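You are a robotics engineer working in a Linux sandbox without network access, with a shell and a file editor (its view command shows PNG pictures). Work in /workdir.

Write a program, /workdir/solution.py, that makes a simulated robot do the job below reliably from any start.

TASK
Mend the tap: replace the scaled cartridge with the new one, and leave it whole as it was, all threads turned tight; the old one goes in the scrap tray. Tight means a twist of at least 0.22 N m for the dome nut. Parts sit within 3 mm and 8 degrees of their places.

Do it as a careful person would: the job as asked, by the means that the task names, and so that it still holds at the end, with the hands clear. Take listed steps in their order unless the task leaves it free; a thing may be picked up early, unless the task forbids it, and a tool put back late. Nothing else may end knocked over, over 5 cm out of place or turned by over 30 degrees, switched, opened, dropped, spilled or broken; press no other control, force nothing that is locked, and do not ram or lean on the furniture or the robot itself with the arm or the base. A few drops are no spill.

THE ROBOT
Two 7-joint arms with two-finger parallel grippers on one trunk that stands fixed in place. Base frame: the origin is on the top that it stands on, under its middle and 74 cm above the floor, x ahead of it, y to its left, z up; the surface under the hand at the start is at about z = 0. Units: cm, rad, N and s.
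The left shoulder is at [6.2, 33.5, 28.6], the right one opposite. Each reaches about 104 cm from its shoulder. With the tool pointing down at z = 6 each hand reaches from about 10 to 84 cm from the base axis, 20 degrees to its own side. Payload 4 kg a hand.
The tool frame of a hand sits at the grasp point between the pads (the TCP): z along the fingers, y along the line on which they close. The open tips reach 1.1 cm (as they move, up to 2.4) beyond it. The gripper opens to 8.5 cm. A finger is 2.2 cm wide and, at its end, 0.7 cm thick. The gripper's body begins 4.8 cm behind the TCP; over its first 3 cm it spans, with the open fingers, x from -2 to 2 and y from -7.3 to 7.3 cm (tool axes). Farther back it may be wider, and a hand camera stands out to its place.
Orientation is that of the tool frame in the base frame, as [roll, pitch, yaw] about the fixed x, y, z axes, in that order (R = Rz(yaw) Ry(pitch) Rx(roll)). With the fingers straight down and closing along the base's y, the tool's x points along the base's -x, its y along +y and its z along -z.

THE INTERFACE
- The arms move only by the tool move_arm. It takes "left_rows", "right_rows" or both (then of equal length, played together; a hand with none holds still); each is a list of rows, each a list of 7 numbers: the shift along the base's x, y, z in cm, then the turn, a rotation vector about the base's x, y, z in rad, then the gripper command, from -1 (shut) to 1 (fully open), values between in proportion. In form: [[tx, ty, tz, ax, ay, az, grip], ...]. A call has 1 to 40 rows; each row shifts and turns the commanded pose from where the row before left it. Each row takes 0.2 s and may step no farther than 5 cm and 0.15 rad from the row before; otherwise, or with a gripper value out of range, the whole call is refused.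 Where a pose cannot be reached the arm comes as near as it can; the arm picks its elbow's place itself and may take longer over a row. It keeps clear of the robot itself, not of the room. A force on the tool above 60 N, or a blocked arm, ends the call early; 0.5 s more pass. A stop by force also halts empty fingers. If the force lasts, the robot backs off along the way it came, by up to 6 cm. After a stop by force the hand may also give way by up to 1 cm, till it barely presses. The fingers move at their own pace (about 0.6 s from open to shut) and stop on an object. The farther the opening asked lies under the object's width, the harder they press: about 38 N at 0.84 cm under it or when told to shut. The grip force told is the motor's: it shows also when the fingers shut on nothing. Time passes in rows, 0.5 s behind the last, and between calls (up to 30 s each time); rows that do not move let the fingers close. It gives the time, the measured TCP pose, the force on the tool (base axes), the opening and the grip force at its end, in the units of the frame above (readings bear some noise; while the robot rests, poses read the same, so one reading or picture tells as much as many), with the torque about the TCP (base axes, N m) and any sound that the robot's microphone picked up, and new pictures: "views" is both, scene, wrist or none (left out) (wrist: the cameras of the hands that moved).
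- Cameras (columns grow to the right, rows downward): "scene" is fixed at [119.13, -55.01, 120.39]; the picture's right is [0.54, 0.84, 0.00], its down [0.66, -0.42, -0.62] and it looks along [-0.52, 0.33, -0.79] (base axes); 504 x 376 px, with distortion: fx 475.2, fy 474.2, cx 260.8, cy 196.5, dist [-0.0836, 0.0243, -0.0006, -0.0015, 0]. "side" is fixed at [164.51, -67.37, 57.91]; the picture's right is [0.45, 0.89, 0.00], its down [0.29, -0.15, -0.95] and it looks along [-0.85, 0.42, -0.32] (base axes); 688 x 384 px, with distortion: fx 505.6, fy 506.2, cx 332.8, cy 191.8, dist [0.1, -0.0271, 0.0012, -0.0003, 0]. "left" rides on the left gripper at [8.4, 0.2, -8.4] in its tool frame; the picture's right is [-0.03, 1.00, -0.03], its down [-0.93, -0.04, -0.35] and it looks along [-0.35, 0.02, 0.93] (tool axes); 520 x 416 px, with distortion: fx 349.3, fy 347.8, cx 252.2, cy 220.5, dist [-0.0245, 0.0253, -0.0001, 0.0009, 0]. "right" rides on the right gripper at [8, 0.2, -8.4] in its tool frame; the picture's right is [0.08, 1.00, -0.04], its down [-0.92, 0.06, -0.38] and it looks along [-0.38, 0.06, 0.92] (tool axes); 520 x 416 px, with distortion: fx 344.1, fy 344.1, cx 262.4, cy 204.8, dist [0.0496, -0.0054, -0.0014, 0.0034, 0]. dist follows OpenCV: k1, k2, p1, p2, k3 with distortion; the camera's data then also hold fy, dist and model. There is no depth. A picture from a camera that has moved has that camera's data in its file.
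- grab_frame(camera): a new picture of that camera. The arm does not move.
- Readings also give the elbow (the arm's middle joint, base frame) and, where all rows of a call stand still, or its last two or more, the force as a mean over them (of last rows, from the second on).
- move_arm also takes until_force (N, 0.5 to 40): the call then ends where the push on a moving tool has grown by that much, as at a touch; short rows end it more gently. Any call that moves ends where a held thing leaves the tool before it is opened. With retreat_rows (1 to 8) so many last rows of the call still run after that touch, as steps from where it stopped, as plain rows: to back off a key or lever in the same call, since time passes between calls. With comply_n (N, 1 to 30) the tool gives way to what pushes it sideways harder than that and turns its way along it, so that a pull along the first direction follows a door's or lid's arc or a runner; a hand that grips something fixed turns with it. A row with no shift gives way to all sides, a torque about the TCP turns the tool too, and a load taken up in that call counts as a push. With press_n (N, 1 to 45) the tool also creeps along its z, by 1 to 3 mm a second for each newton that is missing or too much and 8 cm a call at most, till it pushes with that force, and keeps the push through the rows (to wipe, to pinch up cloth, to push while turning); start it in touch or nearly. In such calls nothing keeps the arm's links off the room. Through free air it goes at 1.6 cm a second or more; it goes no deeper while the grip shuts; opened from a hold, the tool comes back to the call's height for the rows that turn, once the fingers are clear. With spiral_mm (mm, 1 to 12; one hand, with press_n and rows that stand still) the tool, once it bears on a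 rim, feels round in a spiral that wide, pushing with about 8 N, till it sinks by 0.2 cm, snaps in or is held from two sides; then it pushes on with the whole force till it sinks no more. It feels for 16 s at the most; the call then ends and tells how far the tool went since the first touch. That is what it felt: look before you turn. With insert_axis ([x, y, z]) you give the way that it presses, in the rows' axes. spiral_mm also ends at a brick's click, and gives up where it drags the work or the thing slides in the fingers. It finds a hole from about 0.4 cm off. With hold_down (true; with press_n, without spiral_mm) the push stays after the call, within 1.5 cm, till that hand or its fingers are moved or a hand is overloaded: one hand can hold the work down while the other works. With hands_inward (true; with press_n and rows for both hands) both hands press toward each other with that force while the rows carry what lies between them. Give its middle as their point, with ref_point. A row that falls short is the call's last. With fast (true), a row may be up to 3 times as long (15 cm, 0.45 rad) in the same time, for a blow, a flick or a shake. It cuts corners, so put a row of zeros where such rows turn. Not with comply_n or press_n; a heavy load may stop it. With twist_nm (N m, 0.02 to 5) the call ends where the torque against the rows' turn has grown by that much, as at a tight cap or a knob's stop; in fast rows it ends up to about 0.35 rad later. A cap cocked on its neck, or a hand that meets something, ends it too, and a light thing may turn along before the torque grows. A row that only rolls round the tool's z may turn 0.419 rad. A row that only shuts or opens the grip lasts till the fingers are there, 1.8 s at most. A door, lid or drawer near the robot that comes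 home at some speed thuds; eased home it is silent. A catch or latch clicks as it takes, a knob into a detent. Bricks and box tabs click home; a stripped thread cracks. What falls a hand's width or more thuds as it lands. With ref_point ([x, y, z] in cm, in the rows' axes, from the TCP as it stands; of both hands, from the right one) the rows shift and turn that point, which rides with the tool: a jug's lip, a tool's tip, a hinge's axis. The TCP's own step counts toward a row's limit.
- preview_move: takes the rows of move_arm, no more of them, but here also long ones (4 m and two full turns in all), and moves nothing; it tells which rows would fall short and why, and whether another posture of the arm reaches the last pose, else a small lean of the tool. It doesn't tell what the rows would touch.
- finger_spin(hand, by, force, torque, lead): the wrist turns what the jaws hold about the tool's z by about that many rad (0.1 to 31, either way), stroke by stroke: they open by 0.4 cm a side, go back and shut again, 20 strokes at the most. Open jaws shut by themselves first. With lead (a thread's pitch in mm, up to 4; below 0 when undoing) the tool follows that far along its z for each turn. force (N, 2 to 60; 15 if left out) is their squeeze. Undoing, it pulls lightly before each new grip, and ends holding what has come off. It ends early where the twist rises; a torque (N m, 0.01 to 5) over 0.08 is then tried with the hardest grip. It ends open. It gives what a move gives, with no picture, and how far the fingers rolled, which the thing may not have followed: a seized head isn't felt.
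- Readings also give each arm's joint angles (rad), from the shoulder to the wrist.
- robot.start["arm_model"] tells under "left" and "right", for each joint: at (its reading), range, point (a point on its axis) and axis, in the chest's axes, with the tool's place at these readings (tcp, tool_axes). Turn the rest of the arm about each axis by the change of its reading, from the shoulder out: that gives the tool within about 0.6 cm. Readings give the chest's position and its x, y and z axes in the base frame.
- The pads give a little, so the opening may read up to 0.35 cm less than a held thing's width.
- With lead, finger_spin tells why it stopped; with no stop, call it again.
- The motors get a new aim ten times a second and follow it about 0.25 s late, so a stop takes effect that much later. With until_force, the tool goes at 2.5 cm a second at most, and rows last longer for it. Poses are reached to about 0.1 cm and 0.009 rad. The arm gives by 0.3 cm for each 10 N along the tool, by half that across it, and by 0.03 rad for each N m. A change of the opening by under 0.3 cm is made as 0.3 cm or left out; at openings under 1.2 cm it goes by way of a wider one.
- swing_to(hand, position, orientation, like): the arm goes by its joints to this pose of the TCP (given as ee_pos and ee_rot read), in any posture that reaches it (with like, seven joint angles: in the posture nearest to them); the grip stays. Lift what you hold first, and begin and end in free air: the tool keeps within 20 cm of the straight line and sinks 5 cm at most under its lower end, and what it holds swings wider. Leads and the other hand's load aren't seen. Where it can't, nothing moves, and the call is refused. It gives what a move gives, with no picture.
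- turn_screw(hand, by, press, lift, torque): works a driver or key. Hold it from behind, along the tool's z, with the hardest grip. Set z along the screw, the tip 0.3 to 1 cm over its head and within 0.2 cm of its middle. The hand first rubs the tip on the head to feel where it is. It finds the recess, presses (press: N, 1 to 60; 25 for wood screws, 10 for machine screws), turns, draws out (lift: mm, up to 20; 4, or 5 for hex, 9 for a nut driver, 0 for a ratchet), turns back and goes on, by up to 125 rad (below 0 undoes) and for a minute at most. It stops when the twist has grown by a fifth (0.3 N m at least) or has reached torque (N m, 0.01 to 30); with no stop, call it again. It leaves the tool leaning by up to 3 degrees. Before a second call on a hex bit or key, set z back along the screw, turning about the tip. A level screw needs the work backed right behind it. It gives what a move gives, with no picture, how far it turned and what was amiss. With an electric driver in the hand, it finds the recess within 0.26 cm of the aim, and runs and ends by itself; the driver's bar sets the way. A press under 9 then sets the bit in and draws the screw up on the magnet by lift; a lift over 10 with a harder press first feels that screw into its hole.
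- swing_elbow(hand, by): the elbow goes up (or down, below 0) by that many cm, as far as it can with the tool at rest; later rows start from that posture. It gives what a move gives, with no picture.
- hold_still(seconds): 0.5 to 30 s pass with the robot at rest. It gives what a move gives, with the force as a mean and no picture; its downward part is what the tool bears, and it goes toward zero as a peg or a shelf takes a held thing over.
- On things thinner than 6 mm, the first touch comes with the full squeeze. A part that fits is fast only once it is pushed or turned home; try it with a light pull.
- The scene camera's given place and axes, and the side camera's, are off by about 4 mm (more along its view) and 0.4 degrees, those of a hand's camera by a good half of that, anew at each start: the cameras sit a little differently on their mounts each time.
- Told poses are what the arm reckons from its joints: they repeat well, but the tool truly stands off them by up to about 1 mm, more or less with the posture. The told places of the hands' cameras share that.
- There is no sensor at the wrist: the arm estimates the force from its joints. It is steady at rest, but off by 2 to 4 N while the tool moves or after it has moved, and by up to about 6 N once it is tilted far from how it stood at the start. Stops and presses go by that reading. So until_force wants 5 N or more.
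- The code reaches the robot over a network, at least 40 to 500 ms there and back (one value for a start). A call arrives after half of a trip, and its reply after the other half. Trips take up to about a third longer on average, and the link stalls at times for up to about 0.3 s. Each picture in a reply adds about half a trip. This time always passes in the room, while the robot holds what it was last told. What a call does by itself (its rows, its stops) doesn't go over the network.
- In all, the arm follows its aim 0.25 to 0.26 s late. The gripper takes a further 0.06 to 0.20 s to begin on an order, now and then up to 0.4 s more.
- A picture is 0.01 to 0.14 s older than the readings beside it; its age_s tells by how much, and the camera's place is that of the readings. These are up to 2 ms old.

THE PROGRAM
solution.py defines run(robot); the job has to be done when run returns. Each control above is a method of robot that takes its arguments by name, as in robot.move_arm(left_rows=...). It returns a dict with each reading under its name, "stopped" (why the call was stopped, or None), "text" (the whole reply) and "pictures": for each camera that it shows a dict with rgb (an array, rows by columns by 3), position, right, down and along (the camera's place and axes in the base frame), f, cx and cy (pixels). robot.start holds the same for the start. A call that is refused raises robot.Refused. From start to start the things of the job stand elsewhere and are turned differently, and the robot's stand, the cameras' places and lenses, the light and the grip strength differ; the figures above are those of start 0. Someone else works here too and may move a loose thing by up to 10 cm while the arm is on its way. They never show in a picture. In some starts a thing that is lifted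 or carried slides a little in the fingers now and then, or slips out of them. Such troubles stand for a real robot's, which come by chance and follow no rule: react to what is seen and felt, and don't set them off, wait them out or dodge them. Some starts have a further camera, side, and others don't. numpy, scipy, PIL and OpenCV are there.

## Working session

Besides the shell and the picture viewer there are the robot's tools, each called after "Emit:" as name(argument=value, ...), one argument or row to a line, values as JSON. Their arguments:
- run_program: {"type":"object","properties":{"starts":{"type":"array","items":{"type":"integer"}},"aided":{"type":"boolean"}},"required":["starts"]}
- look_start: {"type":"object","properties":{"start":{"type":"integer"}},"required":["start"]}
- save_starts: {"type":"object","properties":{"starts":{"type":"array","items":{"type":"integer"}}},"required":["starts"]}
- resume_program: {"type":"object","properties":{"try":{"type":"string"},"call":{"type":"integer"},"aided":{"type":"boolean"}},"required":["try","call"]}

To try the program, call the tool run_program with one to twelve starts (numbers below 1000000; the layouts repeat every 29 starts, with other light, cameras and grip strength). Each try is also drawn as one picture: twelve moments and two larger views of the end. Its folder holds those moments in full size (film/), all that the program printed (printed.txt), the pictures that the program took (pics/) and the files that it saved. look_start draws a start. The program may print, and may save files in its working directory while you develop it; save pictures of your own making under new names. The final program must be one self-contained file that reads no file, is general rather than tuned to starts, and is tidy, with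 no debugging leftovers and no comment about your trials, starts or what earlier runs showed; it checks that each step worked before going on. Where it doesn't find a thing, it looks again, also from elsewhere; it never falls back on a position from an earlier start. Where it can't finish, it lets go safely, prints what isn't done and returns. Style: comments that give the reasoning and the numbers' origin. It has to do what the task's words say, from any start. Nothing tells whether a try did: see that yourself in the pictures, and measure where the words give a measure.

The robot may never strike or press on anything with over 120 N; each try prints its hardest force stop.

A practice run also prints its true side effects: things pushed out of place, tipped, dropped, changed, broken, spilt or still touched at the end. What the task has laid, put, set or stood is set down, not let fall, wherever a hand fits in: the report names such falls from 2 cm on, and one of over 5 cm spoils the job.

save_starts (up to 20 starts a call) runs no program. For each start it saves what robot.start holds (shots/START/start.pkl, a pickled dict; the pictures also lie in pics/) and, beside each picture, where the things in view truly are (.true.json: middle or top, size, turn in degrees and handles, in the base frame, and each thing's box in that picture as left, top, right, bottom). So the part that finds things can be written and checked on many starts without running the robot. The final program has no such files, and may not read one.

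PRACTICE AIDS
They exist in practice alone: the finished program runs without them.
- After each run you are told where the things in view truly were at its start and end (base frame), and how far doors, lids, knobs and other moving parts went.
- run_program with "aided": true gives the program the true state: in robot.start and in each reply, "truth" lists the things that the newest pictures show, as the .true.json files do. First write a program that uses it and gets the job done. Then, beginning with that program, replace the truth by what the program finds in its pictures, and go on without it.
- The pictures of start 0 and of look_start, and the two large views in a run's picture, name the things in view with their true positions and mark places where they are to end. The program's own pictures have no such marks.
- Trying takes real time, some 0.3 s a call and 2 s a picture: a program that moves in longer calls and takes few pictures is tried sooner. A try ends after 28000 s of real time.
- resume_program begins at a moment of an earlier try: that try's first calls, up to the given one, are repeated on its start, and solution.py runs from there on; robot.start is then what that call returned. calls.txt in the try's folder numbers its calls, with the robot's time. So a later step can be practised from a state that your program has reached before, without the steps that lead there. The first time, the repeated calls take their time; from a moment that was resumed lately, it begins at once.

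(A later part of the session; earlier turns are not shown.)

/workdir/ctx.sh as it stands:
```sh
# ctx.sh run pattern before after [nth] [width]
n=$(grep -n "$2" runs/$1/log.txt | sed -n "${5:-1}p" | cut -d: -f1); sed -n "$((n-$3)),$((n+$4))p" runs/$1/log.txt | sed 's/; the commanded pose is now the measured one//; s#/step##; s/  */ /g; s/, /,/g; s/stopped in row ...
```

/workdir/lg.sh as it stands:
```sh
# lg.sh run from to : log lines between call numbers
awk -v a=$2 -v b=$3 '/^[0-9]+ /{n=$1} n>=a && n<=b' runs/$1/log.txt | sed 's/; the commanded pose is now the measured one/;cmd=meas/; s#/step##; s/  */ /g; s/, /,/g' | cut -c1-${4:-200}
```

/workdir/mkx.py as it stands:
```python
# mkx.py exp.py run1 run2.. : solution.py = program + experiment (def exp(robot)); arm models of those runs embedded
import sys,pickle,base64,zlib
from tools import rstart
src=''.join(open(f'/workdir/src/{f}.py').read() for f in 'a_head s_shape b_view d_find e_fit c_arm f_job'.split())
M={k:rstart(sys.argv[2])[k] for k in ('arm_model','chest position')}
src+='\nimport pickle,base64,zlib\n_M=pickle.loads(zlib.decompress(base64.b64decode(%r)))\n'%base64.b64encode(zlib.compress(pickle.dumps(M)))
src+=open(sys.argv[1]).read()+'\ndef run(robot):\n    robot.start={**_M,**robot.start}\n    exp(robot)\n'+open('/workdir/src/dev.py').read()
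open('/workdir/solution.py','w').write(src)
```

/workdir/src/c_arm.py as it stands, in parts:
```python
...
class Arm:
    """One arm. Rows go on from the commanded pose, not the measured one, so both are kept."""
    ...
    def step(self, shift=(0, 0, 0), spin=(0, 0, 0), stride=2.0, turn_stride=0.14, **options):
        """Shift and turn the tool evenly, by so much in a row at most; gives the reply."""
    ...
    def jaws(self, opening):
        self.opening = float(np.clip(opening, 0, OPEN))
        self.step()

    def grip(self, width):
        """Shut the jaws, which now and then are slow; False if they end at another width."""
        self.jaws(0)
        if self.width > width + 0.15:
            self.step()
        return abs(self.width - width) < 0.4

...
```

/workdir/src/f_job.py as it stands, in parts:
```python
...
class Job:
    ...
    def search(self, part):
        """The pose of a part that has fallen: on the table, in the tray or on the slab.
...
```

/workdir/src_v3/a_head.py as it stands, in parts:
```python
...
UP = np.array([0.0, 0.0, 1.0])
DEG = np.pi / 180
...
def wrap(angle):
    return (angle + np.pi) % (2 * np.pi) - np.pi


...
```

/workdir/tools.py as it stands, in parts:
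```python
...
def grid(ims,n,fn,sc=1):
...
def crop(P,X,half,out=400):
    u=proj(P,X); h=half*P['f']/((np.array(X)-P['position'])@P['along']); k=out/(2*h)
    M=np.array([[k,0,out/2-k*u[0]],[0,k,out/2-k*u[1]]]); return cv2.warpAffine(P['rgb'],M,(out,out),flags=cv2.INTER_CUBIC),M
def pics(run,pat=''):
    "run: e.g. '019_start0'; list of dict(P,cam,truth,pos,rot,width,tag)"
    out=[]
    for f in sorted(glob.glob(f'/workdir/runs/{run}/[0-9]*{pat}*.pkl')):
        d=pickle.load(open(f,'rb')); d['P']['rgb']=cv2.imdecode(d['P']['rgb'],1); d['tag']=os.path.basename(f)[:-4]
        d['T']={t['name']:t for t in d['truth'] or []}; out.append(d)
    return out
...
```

Emit:
run_program(
  starts=[5,14,16,18,20,22,23,24,25,26,27,28],
  aided=true,
)

```text
start 5: the program ran to its end; ended at 894 s after 519 calls; force stops 0; side effects: none; picture: runs/030_start5/film.png
truly, at the start (base frame, cm): mixer tap body middle [62.1, 18.2, 5.3], turned 166.0 degrees; new cartridge middle [76.7, 1.2, 3.1], turned 177.0 degrees; dome nut middle [63.9, 17.8, 10.7], turned 166.0 degrees; tap lever middle [61.2, 18.5, 13.8], turned 166.0 degrees; scrap tray top [30.0, 13.5, 0.4], turned 169.0 degrees; scrap tray middle [30.0, 13.5, 1.0], turned 169.0 degrees; mixer tap leaflet middle [52.3, -30.8, 13.2], turned -179.0 degrees
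truly, at the end (base frame, cm): mixer tap body middle [62.1, 18.5, 5.3], turned 166.0 degrees; new cartridge middle [63.8, 18.1, 11.0], turned 165.0 degrees; dome nut middle [63.9, 18.1, 10.7], turned -154.0 degrees; tap lever middle [61.2, 18.8, 13.8], turned 165.0 degrees; scaled cartridge middle [29.7, 13.3, 3.5], turned -130.0 degrees; scrap tray top [29.9, 13.4, 0.4], turned 169.0 degrees; baby muslin middle [-0.4, -74.3, 14.0], its own corners [[16.0, -63.6, 13.9], [-11.2, -57.8, 14.1], [-16.2, -84.7, 13.9], [10.0, -90.5, 14.1]], 100% lying open; ironing board middle [-3.3, -73.7, -30.2], turned 168.0 degrees
The tap is mended.
calls 519 pics 49 cpu 14

start 14: the program ran to its end; ended at 892 s after 475 calls; force stops 0; side effects: none; picture: runs/030_start14/film.png
truly, at the start (base frame, cm): mixer tap body middle [56.4, 12.2, 5.1], turned 179.0 degrees; new cartridge middle [77.2, 0.1, 2.8], turned 161.0 degrees; dome nut middle [58.3, 12.2, 10.7], turned 179.0 degrees; tap lever middle [55.4, 12.2, 14.0], turned 179.0 degrees; scrap tray top [27.6, 7.0, -0.1], turned -148.0 degrees; mixer tap leaflet middle [44.5, -29.3, 12.8], turned 179.0 degrees; scrap tray middle [27.6, 7.0, 0.6], turned -148.0 degrees
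truly, at the end (base frame, cm): mixer tap body middle [56.4, 12.2, 5.1], turned 179.0 degrees; new cartridge middle [58.2, 12.2, 11.0], turned 179.0 degrees; dome nut middle [58.3, 12.2, 10.7], turned -7.0 degrees; tap lever middle [55.4, 12.3, 14.0], turned 178.0 degrees; scrap tray top [27.6, 7.0, -0.1], turned -148.0 degrees; baby muslin middle [0.2, -74.6, 13.5], its own corners [[16.6, -63.8, 13.5], [-10.7, -58.2, 13.6], [-15.5, -85.2, 13.5], [10.7, -90.8, 13.6]], 100% lying open; ironing board middle [-2.7, -74.1, -30.6], turned 169.0 degrees
The tap is mended.
calls 475 pics 49 cpu 13

start 16: the program ran to its end; ended at 1050 s after 585 calls; force stops 0; side effects: none; picture: runs/030_start16/film.png
truly, at the start (base frame, cm): mixer tap body middle [53.4, 23.7, 5.2], turned 175.0 degrees; new cartridge middle [71.1, 4.4, 2.9], turned 170.0 degrees; dome nut middle [55.3, 23.5, 10.8], turned 175.0 degrees; tap lever middle [52.4, 23.8, 14.1], turned 175.0 degrees; scaled cartridge middle [55.1, 23.5, 11.1], turned 175.0 degrees; scrap tray top [24.3, 11.5, 0.1], turned 158.0 degrees; mixer tap leaflet middle [43.1, -24.0, 12.9], turned 172.0 degrees; scrap tray middle [24.3, 11.5, 0.8], turned 158.0 degrees
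truly, at the end (base frame, cm): mixer tap body middle [53.3, 23.7, 5.2], turned 175.0 degrees; new cartridge middle [55.1, 23.6, 11.1], turned 174.0 degrees; dome nut middle [55.3, 23.5, 10.8], turned -142.0 degrees; tap lever middle [52.4, 23.8, 14.1], turned 175.0 degrees; scaled cartridge middle [24.8, 11.6, 3.3], turned 77.0 degrees; baby muslin middle [-5.0, -69.0, 13.6], its own corners [[11.2, -58.1, 13.6], [-16.1, -52.7, 13.8], [-20.7, -79.7, 13.6], [5.6, -85.1, 13.8]], 100% lying open
Trouble with 'fit the new cartridge': the left arm fell short: stopped in row 5 (left hand): the held thing left the tool; the commanded pose is now the measured one
Trouble with 'fit the new cartridge': the left arm was stopped: stopped (left hand): the held thing left the tool; the commanded pose is now the measured one
The tap is mended.
calls 585 pics 71 cpu 30

start 18: the program ran to its end; ended at 1434 s after 623 calls; force stops 0; side effects: none; picture: runs/030_start18/film.png
truly, at the start (base frame, cm): mixer tap body middle [29.2, 1.6, 5.1], turned 86.0 degrees; new cartridge middle [14.6, -16.3, 2.7], turned 64.0 degrees; dome nut middle [29.0, -0.5, 11.0], turned 86.0 degrees; tap lever middle [29.2, 2.6, 14.4], turned 86.0 degrees; scrap tray top [22.0, 32.0, -0.4], turned 82.0 degrees; scrap tray middle [22.0, 32.0, 0.3], turned 82.0 degrees
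truly, at the end (base frame, cm): mixer tap body middle [29.2, 1.6, 5.1], turned 86.0 degrees; new cartridge middle [29.0, -0.3, 11.3], turned 82.0 degrees; dome nut middle [29.0, -0.4, 11.0], turned 89.0 degrees; tap lever middle [32.7, 3.3, 3.7], turned 132.0 degrees; scaled cartridge middle [23.1, 32.4, 3.1], turned 41.0 degrees; scrap tray top [22.0, 32.0, -0.4], turned 82.0 degrees; scrap tray middle [22.0, 32.0, 0.3], turned 82.0 degrees
Trouble with 'take the lever off': the left arm fell short: stopped in row 19 (left hand): the held thing left the tool; the commanded pose is now the measured one
Trouble with 'fit the lever': the lever is out of reach
Trouble with 'fit the lever': the lever is out of reach
Trouble with 'fit the lever': the lever is out of reach
Trouble with 'fit the lever': the lever is out of reach
Not done: fit the lever
calls 623 pics 86 cpu 101

start 20: the program ran to its end; ended at 885 s after 487 calls; force stops 0; side effects: none; picture: runs/030_start20/film.png
truly, at the start (base frame, cm): mixer tap body middle [51.6, 27.7, 5.0], turned -168.0 degrees; new cartridge middle [71.2, 19.0, 2.6], turned 158.0 degrees; dome nut middle [53.6, 28.1, 10.9], turned -86.0 degrees; tap lever middle [50.6, 27.5, 14.3], turned -168.0 degrees; scaled cartridge middle [53.4, 28.1, 11.2], turned -168.0 degrees; scrap tray top [23.7, 15.3, -0.4], turned -144.0 degrees; mixer tap leaflet middle [45.4, -18.5, 12.5], turned 164.0 degrees; scrap tray middle [23.7, 15.3, 0.4], turned -144.0 degrees
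truly, at the end (base frame, cm): mixer tap body middle [51.6, 27.7, 5.0], turned -168.0 degrees; new cartridge middle [53.4, 28.1, 11.2], turned -169.0 degrees; dome nut middle [53.6, 28.1, 10.9], turned -39.0 degrees; tap lever middle [50.6, 27.5, 14.3], turned -169.0 degrees; scaled cartridge middle [24.4, 15.4, 3.0], turned 97.0 degrees; scrap tray top [23.7, 15.3, -0.4], turned -144.0 degrees; baby muslin middle [9.5, -71.9, 13.2], its own corners [[23.7, -58.3, 13.2], [-4.1, -57.6, 13.3], [-4.1, -85.0, 13.2], [22.7, -85.9, 13.3]], 100% lying open; ironing board middle [6.6, -71.8, -30.9], turned 179.0 degrees
The tap is mended.
calls 487 pics 47 cpu 11

start 22: the program ran to its end; ended at 835 s after 468 calls; force stops 0; side effects: none; picture: runs/030_start22/film.png
truly, at the start (base frame, cm): mixer tap body middle [38.3, 36.2, 5.1], turned -160.0 degrees; new cartridge middle [66.4, 28.5, 2.8], turned 172.0 degrees; dome nut middle [40.2, 36.9, 10.9], turned -160.0 degrees; tap lever middle [37.4, 35.8, 14.3], turned -160.0 degrees; scrap tray top [18.1, 15.3, -0.2], turned -177.0 degrees; mixer tap leaflet middle [56.9, -8.9, 12.6], turned -151.0 degrees; scrap tray middle [18.1, 15.3, 0.5], turned -177.0 degrees
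truly, at the end (base frame, cm): mixer tap body middle [38.3, 36.2, 5.1], turned -160.0 degrees; new cartridge middle [40.1, 36.8, 11.2], turned -159.0 degrees; dome nut middle [40.2, 36.9, 10.9], turned -142.0 degrees; tap lever middle [37.4, 35.9, 14.3], turned -160.0 degrees; scaled cartridge middle [18.1, 15.9, 3.2], turned 82.0 degrees; scrap tray top [18.1, 15.3, -0.2], turned -177.0 degrees; baby muslin middle [26.4, -70.7, 13.4], its own corners [[37.1, -54.2, 13.4], [9.8, -60.0, 13.5], [16.1, -86.6, 13.4], [42.4, -81.3, 13.5]], 100% lying open; ironing board middle [23.5, -71.3, -30.8], turned -168.0 degrees
The tap is mended.
calls 468 pics 46 cpu 11

start 23: the program ran to its end; ended at 745 s after 432 calls; force stops 0; side effects: none; picture: runs/030_start23/film.png
truly, at the start (base frame, cm): mixer tap body middle [26.2, 2.1, 5.0], turned 85.0 degrees; new cartridge middle [15.5, -12.1, 2.8], turned 73.0 degrees; dome nut middle [26.1, 0.2, 10.5], turned -107.0 degrees; tap lever middle [26.3, 3.0, 13.6], turned 85.0 degrees; scrap tray top [25.8, 31.5, 0.0], turned 53.0 degrees; scrap tray middle [25.8, 31.5, 0.7], turned 53.0 degrees
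truly, at the end (base frame, cm): mixer tap body middle [26.2, 2.1, 5.0], turned 85.0 degrees; new cartridge middle [26.1, 0.4, 10.7], turned 85.0 degrees; dome nut middle [26.1, 0.2, 10.4], turned 159.0 degrees; tap lever middle [26.3, 3.0, 13.6], turned 85.0 degrees; scaled cartridge middle [26.5, 31.2, 3.2], turned 38.0 degrees; scrap tray top [25.8, 31.5, 0.0], turned 53.0 degrees
The tap is mended.
calls 432 pics 48 cpu 10

start 24: the program ran to its end; ended at 994 s after 466 calls; force stops 0; side effects: none; picture: runs/030_start24/film.png
truly, at the start (base frame, cm): mixer tap body middle [24.2, 8.0, 4.9], turned 86.0 degrees; new cartridge middle [9.3, -12.3, 2.6], turned 62.0 degrees; dome nut middle [24.1, 6.0, 10.7], turned 163.0 degrees; tap lever middle [24.3, 9.0, 14.0], turned 86.0 degrees; scrap tray top [22.7, 34.2, -0.4], turned 100.0 degrees; scrap tray middle [22.7, 34.2, 0.4], turned 100.0 degrees
truly, at the end (base frame, cm): mixer tap body middle [24.2, 8.0, 4.9], turned 86.0 degrees; new cartridge middle [24.1, 6.2, 11.0], turned 85.0 degrees; dome nut middle [24.0, 6.0, 10.7], turned 169.0 degrees; tap lever middle [24.2, 9.0, 14.0], turned 86.0 degrees; scaled cartridge middle [22.4, 33.8, 3.0], turned 51.0 degrees; scrap tray top [22.7, 34.2, -0.4], turned 100.0 degrees
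The tap is mended.
calls 466 pics 47 cpu 12

start 25: the program ran to its end; ended at 1044 s after 496 calls; force stops 0; side effects: none; picture: runs/030_start25/film.png
truly, at the start (base frame, cm): mixer tap body middle [39.4, 36.9, 4.6], turned -176.0 degrees; new cartridge middle [71.3, 34.8, 2.4], turned 142.0 degrees; dome nut middle [41.3, 37.1, 10.0], turned -176.0 degrees; tap lever middle [38.5, 36.9, 13.2], turned -176.0 degrees; scrap tray top [21.6, 22.5, -0.4], turned -156.0 degrees; mixer tap leaflet middle [63.7, -6.0, 12.5], turned -179.0 degrees; scrap tray middle [21.6, 22.5, 0.3], turned -156.0 degrees
truly, at the end (base frame, cm): mixer tap body middle [39.1, 37.7, 4.6], turned -178.0 degrees; new cartridge middle [40.9, 37.7, 10.3], turned -179.0 degrees; dome nut middle [41.0, 37.7, 10.0], turned -133.0 degrees; tap lever middle [38.2, 37.6, 13.2], turned -178.0 degrees; scaled cartridge middle [22.1, 23.3, 2.8], turned 88.0 degrees; scrap tray top [21.6, 22.5, -0.4], turned -156.0 degrees; baby muslin middle [29.2, -67.9, 13.2], its own corners [[40.0, -51.6, 13.2], [12.8, -57.1, 13.4], [18.8, -83.8, 13.2], [45.2, -78.7, 13.4]], 100% lying open; ironing board middle [26.3, -68.5, -30.9], turned -168.0 degrees
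The tap is mended.
calls 496 pics 49 cpu 12

start 26: the program ran to its end; ended at 461 s after 262 calls; force stops 0; side effects: mixer body is still touched; picture: runs/030_start26/film.png
truly, at the start (base frame, cm): mixer tap body middle [58.3, 29.5, 5.3], turned -177.0 degrees; new cartridge middle [76.5, 17.7, 3.0], turned 177.0 degrees; dome nut middle [60.3, 29.7, 11.1], turned -177.0 degrees; tap lever middle [57.3, 29.5, 14.5], turned -177.0 degrees; scaled cartridge middle [60.1, 29.7, 11.4], turned -177.0 degrees; scrap tray top [23.5, 16.9, 0.0], turned 144.0 degrees; mixer tap leaflet middle [46.8, -20.2, 12.9], turned 179.0 degrees; scrap tray middle [23.5, 16.9, 0.8], turned 144.0 degrees
truly, at the end (base frame, cm): mixer tap body middle [58.2, 29.6, 5.3], turned -176.0 degrees; new cartridge middle [76.5, 17.7, 3.0], turned 177.0 degrees; dome nut middle [60.2, 29.8, 11.1], turned -176.0 degrees; tap lever middle [46.1, 12.2, 0.8], turned -126.0 degrees; scaled cartridge middle [60.0, 29.8, 11.4], turned -176.0 degrees; scrap tray top [23.5, 16.9, 0.0], turned 144.0 degrees; scrap tray middle [23.5, 16.9, 0.8], turned 144.0 degrees
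Trouble with 'take the lever off': the right arm fell short: stopped in row 1 (right hand): the arm was blocked (hand on something outside); the commanded pose is now the measured one
Trouble with 'take the dome nut off': the right arm fell short: stopped in row 1 (right hand): the arm was blocked (hand on something outside); the commanded pose is now the measured one
Trouble with 'take the dome nut off': the right arm fell short: stopped in row 1 (right hand): the arm was blocked (hand on something outside); the commanded pose is now the measured one
Trouble with 'take the dome nut off': the right arm fell short: stopped in row 1 (right hand): the arm was blocked (hand on something outside); the commanded pose is now the measured one
Trouble with 'take the dome nut off': the right arm fell short: stopped in row 1 (right hand): the arm was blocked (hand on something outside); the commanded pose is now the measured one
Not done: take the dome nut off; put the old cartridge in the tray; fit the new cartridge; tighten the dome nut; fit the lever
calls 262 pics 32 cpu 6

start 27: the program ran to its end; ended at 1837 s after 856 calls; force stops 0; side effects: none; picture: runs/030_start27/film.png
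truly, at the start (base frame, cm): mixer tap body middle [22.9, -15.3, 5.7], turned 93.0 degrees; new cartridge middle [21.5, -37.3, 3.4], turned 91.0 degrees; dome nut middle [23.0, -17.3, 11.7], turned 128.0 degrees; tap lever middle [22.8, -14.3, 14.8], turned 93.0 degrees; scrap tray top [23.9, 7.4, 0.4], turned 101.0 degrees; scrap tray middle [23.9, 7.4, 1.1], turned 101.0 degrees
truly, at the end (base frame, cm): mixer tap body middle [23.7, -14.5, 5.7], turned 78.0 degrees; new cartridge middle [23.3, -16.3, 11.8], turned 75.0 degrees; dome nut middle [23.3, -16.4, 11.5], turned 91.0 degrees; tap lever middle [24.0, -13.6, 14.8], turned 77.0 degrees; scaled cartridge middle [24.1, 7.5, 3.8], turned 9.0 degrees; scrap tray top [23.9, 7.4, 0.4], turned 101.0 degrees
Trouble with 'tighten the dome nut': the tap is not where it was
Trouble with 'tighten the dome nut': the dome nut does not come free
The tap is mended.
calls 856 pics 85 cpu 20

start 28: the program ran to its end; ended at 1256 s after 657 calls; force stops 0; side effects: none; picture: runs/030_start28/film.png
truly, at the start (base frame, cm): mixer tap body middle [60.9, 21.6, 4.5], turned 171.0 degrees; new cartridge middle [73.2, 11.6, 2.3], turned -177.0 degrees; dome nut middle [62.8, 21.3, 10.1], turned 171.0 degrees; tap lever middle [59.9, 21.7, 13.4], turned 171.0 degrees; scrap tray top [25.0, 11.2, -0.6], turned 176.0 degrees; mixer tap leaflet middle [42.7, -24.7, 12.3], turned 175.0 degrees; scrap tray middle [25.0, 11.2, 0.2], turned 176.0 degrees
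truly, at the end (base frame, cm): mixer tap body middle [60.9, 21.6, 4.5], turned 171.0 degrees; new cartridge middle [62.7, 21.3, 10.4], turned 170.0 degrees; dome nut middle [62.8, 21.3, 10.1], turned -17.0 degrees; tap lever middle [59.9, 21.8, 13.4], turned 170.0 degrees; scaled cartridge middle [24.8, 11.2, 2.7], turned -135.0 degrees; scrap tray top [25.0, 11.2, -0.6], turned 176.0 degrees; baby muslin middle [4.1, -74.0, 13.0], its own corners [[19.5, -61.9, 13.0], [-8.1, -58.5, 13.1], [-10.8, -85.8, 13.0], [15.9, -89.2, 13.1]], 100% lying open; ironing board middle [1.2, -73.6, -31.1], turned 173.0 degrees
Trouble with 'fit the lever': the left arm fell short: stopped in row 6 (left hand): the held thing left the tool; the commanded pose is now the measured one
Trouble with 'fit the lever': the left arm fell short: stopped in row 11 (left hand): the held thing left the tool; the commanded pose is now the measured one
The tap is mended.
calls 657 pics 81 cpu 65
```

```bash
cd /workdir
echo S26; sh ctx.sh 030_start26 'TROUBLE' 3 4 1 210; grep 'press_n.: 35' runs/030_start26/log.txt | head -2 | cut -c1-150; echo S27; sh ctx.sh 030_start27 'TROUBLE' 32 1 1 150 | grep -v 'regrip_nut\|jaws\|swing'; grep '## do up\|## holding' runs/030_start27/log.txt | sed 's/## //; s/holding/h/; s/, /,/g' | sed -n '9,34p' | tr '\n' '|'
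```

```text
S26
69 127.3 hold_tap/bear r [60.55,23.82,5.08] roll -85.2 F [1.7,-1.9,29.9] T 0.41 w 0.0 g 37 
70 128.1 hold_tap/bear r [60.55,23.82,5.07] roll -85.2 F [1.0,-2.8,32.1] T 0.4 w 0.0 g 38 
71 129.4 hold_tap/bear r [60.56,23.75,5.11] roll -85.0 F [1.4,-2.5,1.9] T 0.28 w 0.0 g 37 ['stops so far: 1','STOP 1 the arm was blocked (hand on something outside)']
## TROUBLE take the lever off the right arm fell short: STOP 1 the arm was blocked (hand on something outside)
72 130.2 let_go/move l [57.83,29.84,20.74] roll -3.5 F [-0.2,1.0,-1.7] T -0.45 w 5.45 g 0 ['stops so far: 1']
73 131.2 let_tap_go/move r [60.55,23.83,5.87] roll -84.9 F [2.3,-1.2,-0.5] T 0.23 w 0.0 g 37 ['stops so far: 1']
74 133.9 let_tap_go/move r [60.96,16.22,15.87] roll -86.9 F [2.2,-0.8,0.4] T 0.3 w 0.0 g 37 ['stops so far: 1']
75 136.3 let_tap_go/move r [60.91,16.21,32.92] roll -86.9 F [0.9,0.2,1.1] T 0.14 w 0.0 g 38 ['stops so far: 1']
112 195.7 remove/hold_tap/step r [60.54, 23.85, 5.1] roll -85.5 F [0.2, -2.0, 35.1] T 0.26 w 0.0 g 37  {'press_n': 35}  ['stops so far: 1']
S27
## holding [0.9,0.2,34.6]
420 884.5 fit_nut/screw_on l [22.86,-17.11,13.2] roll -111.5 F [2.5,-0.5,7.5] T -0.11 w 5.21 g 64 
421 891.4 fit_nut/screw_on l [22.82,-16.84,13.1] roll 129.1 F [0.1,2.3,10.8] T 0.65 w 5.21 g 64 [1.1,0.7,-0.3,1.5,0.2,1.0,2.6] {'twist_nm': 0.5} 
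## do up 11 [0.05,0.26,-0.36]
## holding [-0.4,-0.9,35.0]
426 901.3 screw_on/tighten l [22.72,-17.05,13.12] roll -113.7 F [-1.3,-0.2,2.8] T 0.55 w 5.24 g 64 
427 902.4 screw_on/tighten l [22.77,-17.01,13.09] roll -116.7 F [-5.4,1.6,6.4] T -0.23 w 5.24 g 65 
428 903.5 screw_on/tighten l [22.86,-16.96,13.05] roll -119.7 F [5.2,-3.9,2.6] T 0.37 w 5.24 g 65 
429 904.8 screw_on/tighten l [22.93,-16.9,13.0] roll -122.7 F [1.9,-1.4,2.1] T -0.43 w 5.24 g 64 
430 906.1 screw_on/tighten l [22.98,-16.84,12.94] roll -125.5 F [-0.2,5.4,0.2] T 0.01 w 5.24 g 64 
431 907.2 screw_on/tighten l [23.05,-16.82,12.9] roll -128.1 F [-0.5,6.7,1.4] T -0.1 w 5.24 g 65 
432 908.3 screw_on/tighten l [23.1,-16.75,12.84] roll -131.1 F [1.8,8.1,2.7] T 0.47 w 5.24 g 65 
433 909.4 screw_on/tighten l [23.18,-16.7,12.77] roll -134.1 F [0.8,7.0,1.1] T 0.16 w 5.24 g 64 
434 910.4 screw_on/tighten l [23.28,-16.65,12.73] roll -136.9 F [2.7,7.6,1.6] T 0.66 w 5.24 g 64 
## tighten 8 -0.07 0.66 -0.15
436 915.2 rise/move l [22.83,-17.09,21.38] roll -138.4 F [-0.1,0.7,1.3] T -0.2 w 6.17 g 0 
437 917.2 let_tap_go/move r [25.71,-21.86,6.18] roll -56.7 F [-2.7,-0.7,-0.6] T -0.37 w 0.0 g 53 
438 919.7 let_tap_go/move r [30.09,-28.59,16.6] roll -57.7 F [-1.5,-0.5,-1.3] T -0.33 w 0.0 g 52 
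439 922.5 let_tap_go/move r [30.01,-28.55,33.05] roll -57.7 F [-1.9,-0.4,-1.0] T -0.29 w 0.0 g 52 
442 930.0 over_tap/travel l [22.75,-17.1,21.42] roll 31.0 F [-0.1,-2.5,1.1] T -0.1 w 6.17 g 0 [1.7,0.7,0.8,1.4,-0.5,1.3,-1.4] 
445 PIC 048_fit_nut-over_tap-check_tap body [23.9,-14.6,5.7] y78.0 t0 | new cartridge [23.5,-16.4,11.8] y74.0 t0 | dome nut [23.5,-16.6,11.5] y126.0 t
## tap 0.19 moved [0.25,0.02,0.0] err [-0.42,-0.51,0.18] 13.9
## TROUBLE tighten the dome nut the tap is not where it was
446 936.2 let_go/move l [22.83,-17.05,21.14] roll 28.6 F [0.6,0.9,1.9] T -0.07 w 6.17 g 0 
do up 1 [0.0,0.1,0.18]|h [0.0,1.0,34.8]|do up 2 [-0.09,0.15,0.15]|h [0.4,1.3,34.3]|do up 3 [0.06,0.21,0.05]|h [0.5,1.5,34.2]|do up 4 [0.04,0.22,-0.04]|h [0.5,1.2,34.3]|do up 5 [0.02,0.28,-0.03]|h [0.4,1.3,34.4]|do up 6 [0.01,0.26,-0.11]|h [0.3,1.3,34.5]|do up 7 [0.03,0.2,-0.19]|h [0.4,1.3,34.3]|do up 8 [0.06,0.15,-0.23]|h [0.4,0.7,34.6]|do up 9 [0.03,0.16,-0.36]|h [0.6,0.3,34.5]|do up 10 [0.06,0.17,-0.4]|h [0.9,0.2,34.6]|do up 11 [0.05,0.26,-0.36]|h [-0.4,-0.9,35.0]|h [1.3,3.2,34.3]|h [1.6,2.6,36.4]|h [2.9,3.4,36.8]|h [4.2,2.5,37.4]|
```

```bash
cd /workdir && for n in 18 28 16; do echo S$n; grep '## \(search\|astray\|retrieve\|TROUBLE\)\|PIC.*\(lever\|new cart\).* t[1-9][0-9]' runs/030_start$n/log.txt | sed 's/np.float64//g; s/array//; s/  */ /g; s/, /,/g; s/the left arm.*hand)//' | cut -c1-130 | head -14; done; sh ctx.sh 030_start18 'TROUBLE' 2 0 1 170
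```

```text
S18
## TROUBLE take the lever off : the held thing left the tool; the commanded pose is now the measured one
86 PIC 016_recover-over_tap-check_tap dome nut [29.0,-0.4,11.0] y86.0 t0 | tap lever [32.7,3.3,3.7] y132.0 t180 | scaled cartridge
## astray lever [(0.23),(0.39),(0.29),(0.31)]
## astray lever [(0.22),(0.23),(0.22),(0.18)]
## search lever 0.39 [15.8,-15.67,1.71] ((0.23),([ 14.5,-16.1,1.7]),-102,176)
## astray lever [(0.32),(0.24),(0.44),(0.48)]
## astray lever [(0.16),(0.21),(0.41),(0.41)]
## search lever 0.48 [26.81,35.86,1.63] ((0.41),([26.3,36.2,1.7]),-97,92)
## astray lever [(0.27),(0.3),(0.3),(0.29)]
## astray lever [(0.24),(0.33),(0.33),(0.4)]
## search lever 0.3 [10.95,36.91,1.68] ((0.4),([ 9.2,37. ,1.3]),-94,92)
## TROUBLE fit the lever the lever is out of reach
## astray lever [(0.23),(0.33),(0.24),(0.36)]
## astray lever [(0.24),(0.35),(0.3),(0.37)]
S28
## TROUBLE fit the lever : the held thing left the tool; the commanded pose is now the measured one
461 PIC 046_recover-over_tap-check_tap tap lever [42.7,6.1,0.5] y-117.0 t90
## astray lever [(0.27),(0.38),(0.64),(0.63)]
## astray lever [(0.25),(0.21),(0.36),(0.38)]
## search lever 0.64 [61.11,17.81,0.83] ((0.38),([63. ,17.8,0.8]),171,91)
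## astray lever [(0.19),(0.28),(0.17),(0.46)]
## astray lever [(0.28),(0.23),(0.36),(0.27)]
## search lever 0.46 [42.99,9.44,0.82] ((0.36),([45.1,8.1,0.7]),-116,90)
## retrieve lever 3.55 0.0 48.0
528 PIC 059_fetch-retrieve-park tap lever [43.7,-0.3,17.6] y80.0 t42
## astray lever [(0.55),(0.37),(0.23),(0.38)]
## astray lever [(0.55),(0.37),(0.19),(0.21)]
## search lever 0.55 [50.13,-3.84,-1.24] ((0.55),([50.1,-3.8,-1.2]),72,4)
## TROUBLE fit the lever : the held thing left the tool; the commanded pose is now the measured one
S16
## TROUBLE fit the new cartridge : the held thing left the tool; the commanded pose is now the measured one
263 PIC 031_recover-over_tap-check_tap new cartridge [64.8,-5.2,1.2] y-98.0 t90
## astray new cartridge [(0.19),(0.69)]
## astray new cartridge [(0.18),(0.66)]
## search new cartridge 0.69 [68.05,-5.57,1.27] ((0.66),([68.1,-5.6,1.3]),-98,91)
## astray new cartridge [(0.2),(0.67)]
## astray new cartridge [(0.21),(0.66)]
## search new cartridge 0.67 [68.05,-5.61,1.22] ((0.66),([68. ,-5.6,1.2]),-98,91)
## retrieve new cartridge 4.5 45.0 90.0
## TROUBLE fit the new cartridge : the held thing left the tool; the commanded pose is now the measured one
## astray new cartridge [(0.62),(0.19)]
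## astray new cartridge [(0.66),(0.23)]
## search new cartridge 0.62 [51.21,8.92,-0.5] ((0.66),([51.2,8.9,-0.5]),-86,0)
71 133.8 grip/jaws l [29.05,-0.32,15.6] roll -93.8 F [0.2,-0.6,0.1] T 0.12 w 3.96 g 36 
72 138.1 take_off/remove l [28.94,-0.32,19.1] roll -93.8 F [0.1,-0.5,-0.1] T -0.01 w 1.93 g 2 ['heard: pop','STOP 19 the held thing left the tool']
## TROUBLE take the lever off the left arm fell short: STOP 19 the held thing left the tool
```

```bash
cd /workdir && python - <<'E'
import re,glob
for f in sorted(glob.glob('runs/0[23][08]_start*/log.txt')):
    o=[];z0=None;n=0
    for l in open(f):
        if l.startswith('## do up'): n=int(l.split()[3])
        if 'twist_nm' in l: st='S' if 'stopped' in l else ''
        if 'screw_on/tighten/step' in l:
            p=eval(re.search(r'\[.*?\]',l).group()); z0=z0 or p
            o.append(re.search(r' T (\S+)',l).group(1)); last=p
        if l.startswith('## tighten'): print(f[5:16].strip('/l'),f'{n}{st}','free',l.split()[3],':',*o,'rel',l.split()[5],'d',[round(a-b,2) for a,b in zip(last,z0)]); o=[];z0=None
E
grep -n "^6[3-9] \|^7[01] " runs/030_start26/calls.txt | cut -c1-150 | head -3; sh lg.sh 030_start26 61 70 90 | grep -o 'F \[.*\]' | tr '\n' ' '; sh lg.sh 030_start27 421 425 170
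```

```text
028_start0 10S free 0.0 : 0.34 0.38 0.85 rel 0.03 d [0.0, 0.0, 0.0]
028_start11 11S free 0.39 : 0.48 0.16 0.95 0.88 1.18 rel -0.26 d [-0.01, 0.03, -0.01]
028_start12 11S free -0.4 : 0.71 rel 0.18 d [0.0, 0.0, 0.0]
028_start13 8S free -0.22 : 0.05 0.65 rel -0.04 d [0.01, 0.0, -0.03]
028_start15 8S free -0.19 : 0.76 rel -0.28 d [0.0, 0.0, 0.0]
028_start19 10S free 0.3 : 0.06 0.51 0.56 0.59 1.15 rel 0.03 d [0.05, 0.0, -0.07]
028_start6 10S free 0.41 : -0.1 0.65 0.55 0.85 0.66 0.98 0.93 1.17 rel 0.0 d [-0.06, 0.09, -0.13]
028_start8 9S free 0.43 : -0.08 1.2 rel 0.08 d [-0.01, 0.0, -0.01]
028_start9 10S free 0.35 : 0.96 1.1 rel 0.05 d [-0.01, 0.02, 0.0]
030_start14 8S free 0.26 : 0.31 0.51 0.55 0.87 1.07 rel -0.09 d [-0.02, 0.03, -0.01]
030_start16 9S free 0.34 : -0.18 0.4 0.29 0.89 0.6 1.0 rel -0.14 d [-0.02, 0.06, -0.05]
030_start18 11S free 0.31 : 0.77 0.62 0.47 0.71 0.85 0.9 1.1 rel 0.14 d [0.04, -0.06, 0.0]
030_start20 11S free 0.24 : 0.69 0.34 0.94 rel 0.06 d [-0.01, 0.03, -0.02]
030_start22 10S free 0.21 : 0.19 0.85 1.06 rel 0.21 d [-0.01, 0.02, -0.07]
030_start23 9S free -0.11 : -0.04 0.83 rel 0.07 d [0.0, 0.01, -0.03]
030_start24 10S free 0.44 : 0.82 0.99 0.95 0.34 0.63 0.43 0.51 0.31 0.95 0.84 0.83 0.8 rel 0.02 d [0.06, 0.06, -0.02]
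030_start25 10S free 0.19 : 0.74 0.93 rel 0.09 d [-0.01, -0.01, 0.0]
030_start27 11 free -0.07 : 0.55 -0.23 0.37 -0.43 0.01 -0.1 0.47 0.16 0.66 rel -0.15 d [0.56, 0.4, -0.39]
030_start27 11 free -0.52 : -0.18 0.26 rel -0.05 d [0.04, 0.04, 0.0]
030_start27 12S free -0.06 : 0.43 0.61 rel -0.1 d [0.12, 0.05, 0.0]
030_start28 10S free 0.02 : 0.31 0.18 0.66 0.66 0.75 rel 0.1 d [-0.04, 0.03, -0.05]
030_start5 11S free -0.1 : 0.27 0.39 0.54 0.48 0.24 0.22 0.35 0.29 0.03 0.36 0.56 rel 0.04 d [0.02, -0.15, -0.07]
63:63 120.5 s move_arm
64:64 121.7 s move_arm
65:65 122.9 s move_arm
F [2.1,-1.0,0.4] F [1.5,-1.7,0.4] F [-1.0,-3.0,6.4] F [-0.8,-3.8,12.4] F [-2.0,-4.3,18.3] F [-1.5,-5.1,23.8] F [-0.2,-3.9,28.1] F [1.7,-1.9,29.9] F [1.0,-2.8,32.1] 421 891.4 fit_nut/screw_on l [22.82,-16.84,13.1] roll 129.1 F [0.1,2.3,10.8] T 0.65 w 5.21 g 64 [1.1,0.7,-0.3,1.5,0.2,1.0,2.6] {'twist_nm': 0.5} 
## do up 11 [0.05,0.26,-0.36]
422 892.5 regrip_nut/move l [22.82,-16.83,13.06] roll 128.7 F [-0.1,-6.1,-4.3] T -0.56 w 5.21 g 64 
423 894.2 regrip_nut/jaws l [22.8,-16.84,12.99] roll 128.7 F [-0.4,0.2,2.8] T -0.14 w 6.11 g 0 
424 898.2 regrip_nut/move l [22.8,-17.07,13.17] roll -111.5 F [-0.4,-0.6,0.6] T -0.18 w 6.11 g 0 [1.4,0.7,0.2,1.5,-0.2,1.0,0.8] 
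425 900.1 grip/jaws l [22.76,-17.11,13.15] roll -111.5 F [-4.2,3.6,1.1] T -0.07 w 5.24 g 65 
## holding [-0.4,-0.9,35.0]
```

```bash
cd /workdir && grep -n 'twist_nm' runs/030_start5/log.txt | tail -3 | sed 's/  */ /g; s/, /,/g' | cut -c1-230; cat > x3.py <<'E'
def exp(robot):
    a=Arm(robot,'left'); a.opening=0; y0=a.pose.yaw
    def rep(t):
        T={t['name']:t for t in robot.grab_frame(camera='left')['truth']}
        print(t,round(wrap(a.pose.yaw-y0)/DEG),'n',int(T['dome nut']['yaw']),'b',int(T['mixer tap body']['yaw']),a.twist,end=' | ')
    rep('')
    for i in range(12): a.step(spin=-10*DEG*UP,turn_stride=.07); rep('')
    a.jaws(5.9); rep('open'); a.step(spin=120*DEG*UP); a.grip(4.8); rep('re')
    for i in range(12): a.step(spin=-3*DEG*UP); rep('')
    for i in range(3): print('still',a.step()['left_wrist_torque'][2],end=' ')
    print(robot.hold_still(seconds=2)['left_wrist_torque'])
    a.jaws(5.9); rep('open')
E
python mkx.py x3.py 030_start5
```

```text
544:433 760.6 fit_nut/screw_on/step l [63.75,18.01,11.96] roll 25.6 F [-8.3,3.0,6.7] T -0.04 w 4.81 g 29 [0.3,0.8,0.0,1.2,-0.0,1.1,-0.7] {'twist_nm': 0.5} 
552:439 775.4 fit_nut/screw_on/step l [63.79,18.04,11.87] roll 25.5 F [-4.8,4.0,6.3] T -0.08 w 4.88 g 29 [0.3,0.8,0.0,1.2,-0.0,1.1,-0.7] {'twist_nm': 0.5} 
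560:445 786.8 fit_nut/screw_on/step l [63.93,17.91,11.73] roll 97.2 F [-0.5,1.2,0.2] T -0.11 w 4.81 g 27 [0.4,0.9,0.3,1.2,-0.3,1.1,-1.8] {'twist_nm': 0.5} ['stopped in row 14 (left hand): the torque grew by the amount asked; the c
```

Emit:
resume_program(
  try="030_start5",
  call=444,
  aided=true,
)

```text
start 5: the program ran to its end; ended at 820 s after 60 calls; force stops 0; side effects: mixer body is still touched; picture: runs/031_start5/film.png
truly, at the start (base frame, cm): mixer tap body middle [62.1, 18.2, 5.3], turned 166.0 degrees; new cartridge middle [76.7, 1.2, 3.1], turned 177.0 degrees; dome nut middle [63.9, 17.8, 10.7], turned 166.0 degrees; tap lever middle [61.2, 18.5, 13.8], turned 166.0 degrees; scrap tray top [30.0, 13.5, 0.4], turned 169.0 degrees; scrap tray middle [30.0, 13.5, 1.0], turned 169.0 degrees; mixer tap leaflet middle [52.3, -30.8, 13.2], turned -179.0 degrees
truly, at the end (base frame, cm): mixer tap body middle [62.2, 18.7, 5.3], turned 165.0 degrees; new cartridge middle [63.9, 18.2, 11.0], turned 164.0 degrees; dome nut middle [64.0, 18.2, 10.7], turned -156.0 degrees; tap lever middle [46.7, 3.5, 1.1], turned -142.0 degrees; scaled cartridge middle [29.7, 13.3, 3.5], turned -130.0 degrees; scrap tray top [29.9, 13.4, 0.4], turned 169.0 degrees; scrap tray middle [29.9, 13.4, 1.0], turned 169.0 degrees; mixer tap leaflet middle [52.3, -30.8, 13.2], turned -179.0 degrees
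 0 n -118 b 166 -0.04 |  -10 n -128 b 166 -0.06 |  -20 n -138 b 166 0.14 |  -30 n -148 b 166 0.43 |  -40 n -149 b 166 0.25 |  -49 n -151 b 166 0.36 |  -59 n -154 b 166 0.29 |  -70 n -154 b 166 0.19 |  -79 n -154 b 166 0.49 |  -89 n -154 b 166 0.17 |  -99 n -155 b 165 0.39 |  -109 n -155 b 165 0.26 |  -119 n -155 b 165 0.43 | open -120 n -155 b 165 0.0 | re 0 n -155 b 165 -0.01 |  -2 n -155 b 165 0.17 |  -6 n -155 b 165 0.02 |  -8 n -155 b 165 0.4 |  -11 n -155 b 165 0.53 |  -14 n -155 b 165 0.4 |  -17 n -155 b 165 0.29 |  -20 n -155 b 165 0.25 |  -23 n -155 b 165 0.19 |  -27 n -155 b 165 0.13 |  -29 n -155 b 165 0.28 |  -32 n -156 b 165 0.49 |  -35 n -156 b 165 0.49 | still 0.47 still 0.32 still 0.27 [0.03, 0.01, 0.33]
open -36 n -156 b 165 -0.04 | calls 60 pics 28 cpu 1
```

```bash
cd /workdir
python - <<'E'
import re,glob,numpy as np
for f in sorted(glob.glob('runs/0[23][08]_start*/log.txt')):
    A=[];B=[];on=False
    for l in open(f):
        m=re.search(r' T (\S+)',l)
        if 'twist_nm' in l:
            on=True
            if 'stopped' not in l: A.append(float(m.group(1)))
        if on and 'regrip_nut/move' in l and ' g 0' in l: B.append(float(m.group(1)))
    if A: print(f[14:16].strip('/l'),'%.2f±%.2f open %.2f±%.2f'%(np.mean(A),np.std(A),np.mean(B),np.std(B)),end=' | ')
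from tools import *
D=pics('030_start18'); print([ (d['tag'][:3],np.round(d['pos'][:2]).tolist()) for d in D[16:32]])
ims=[crop(d['P'],[32,3,3.7],11,380)[0] for d in D[17:20]]
grid(ims,3,'v/a.png')
E
```

```text
0 0.10±0.05 open 0.05±0.06 | 11 -0.09±0.06 open -0.15±0.05 | 12 0.09±0.10 open 0.06±0.05 | 13 0.06±0.05 open -0.02±0.03 | 15 -0.14±0.07 open -0.13±0.07 | 19 0.13±0.11 open 0.06±0.06 | 6 -0.01±0.04 open -0.05±0.04 | 8 0.17±0.05 open 0.03±0.07 | 9 0.11±0.05 open 0.04±0.05 | 14 0.06±0.08 open 0.03±0.08 | 16 -0.06±0.05 open -0.11±0.06 | 18 0.12±0.06 open 0.11±0.05 | 20 0.08±0.06 open 0.05±0.06 | 22 0.15±0.08 open 0.14±0.08 | 23 0.11±0.07 open 0.12±0.07 | 24 0.01±0.09 open -0.00±0.10 | 25 -0.01±0.06 open -0.06±0.04 | 27 -0.04±0.20 open -0.14±0.06 | 28 0.15±0.05 open 0.07±0.05 | 5 -0.03±0.06 open -0.02±0.10 | [('016', [29.0, -0.0]), ('017', [29.0, -0.0]), ('018', [29.0, -0.0]), ('019', [29.0, -0.0]), ('020', [16.0, -16.0]), ('021', [16.0, -16.0]), ('022', [16.0, -16.0]), ('023', [29.0, 32.0]), ('024', [29.0, 32.0]), ('025', [29.0, 32.0]), ('026', [30.0, 36.0]), ('027', [30.0, 36.0]), ('028', [30.0, 36.0]), ('029', [29.0, -0.0]), ('030', [29.0, -0.0]), ('031', [29.0, -0.0])]
```

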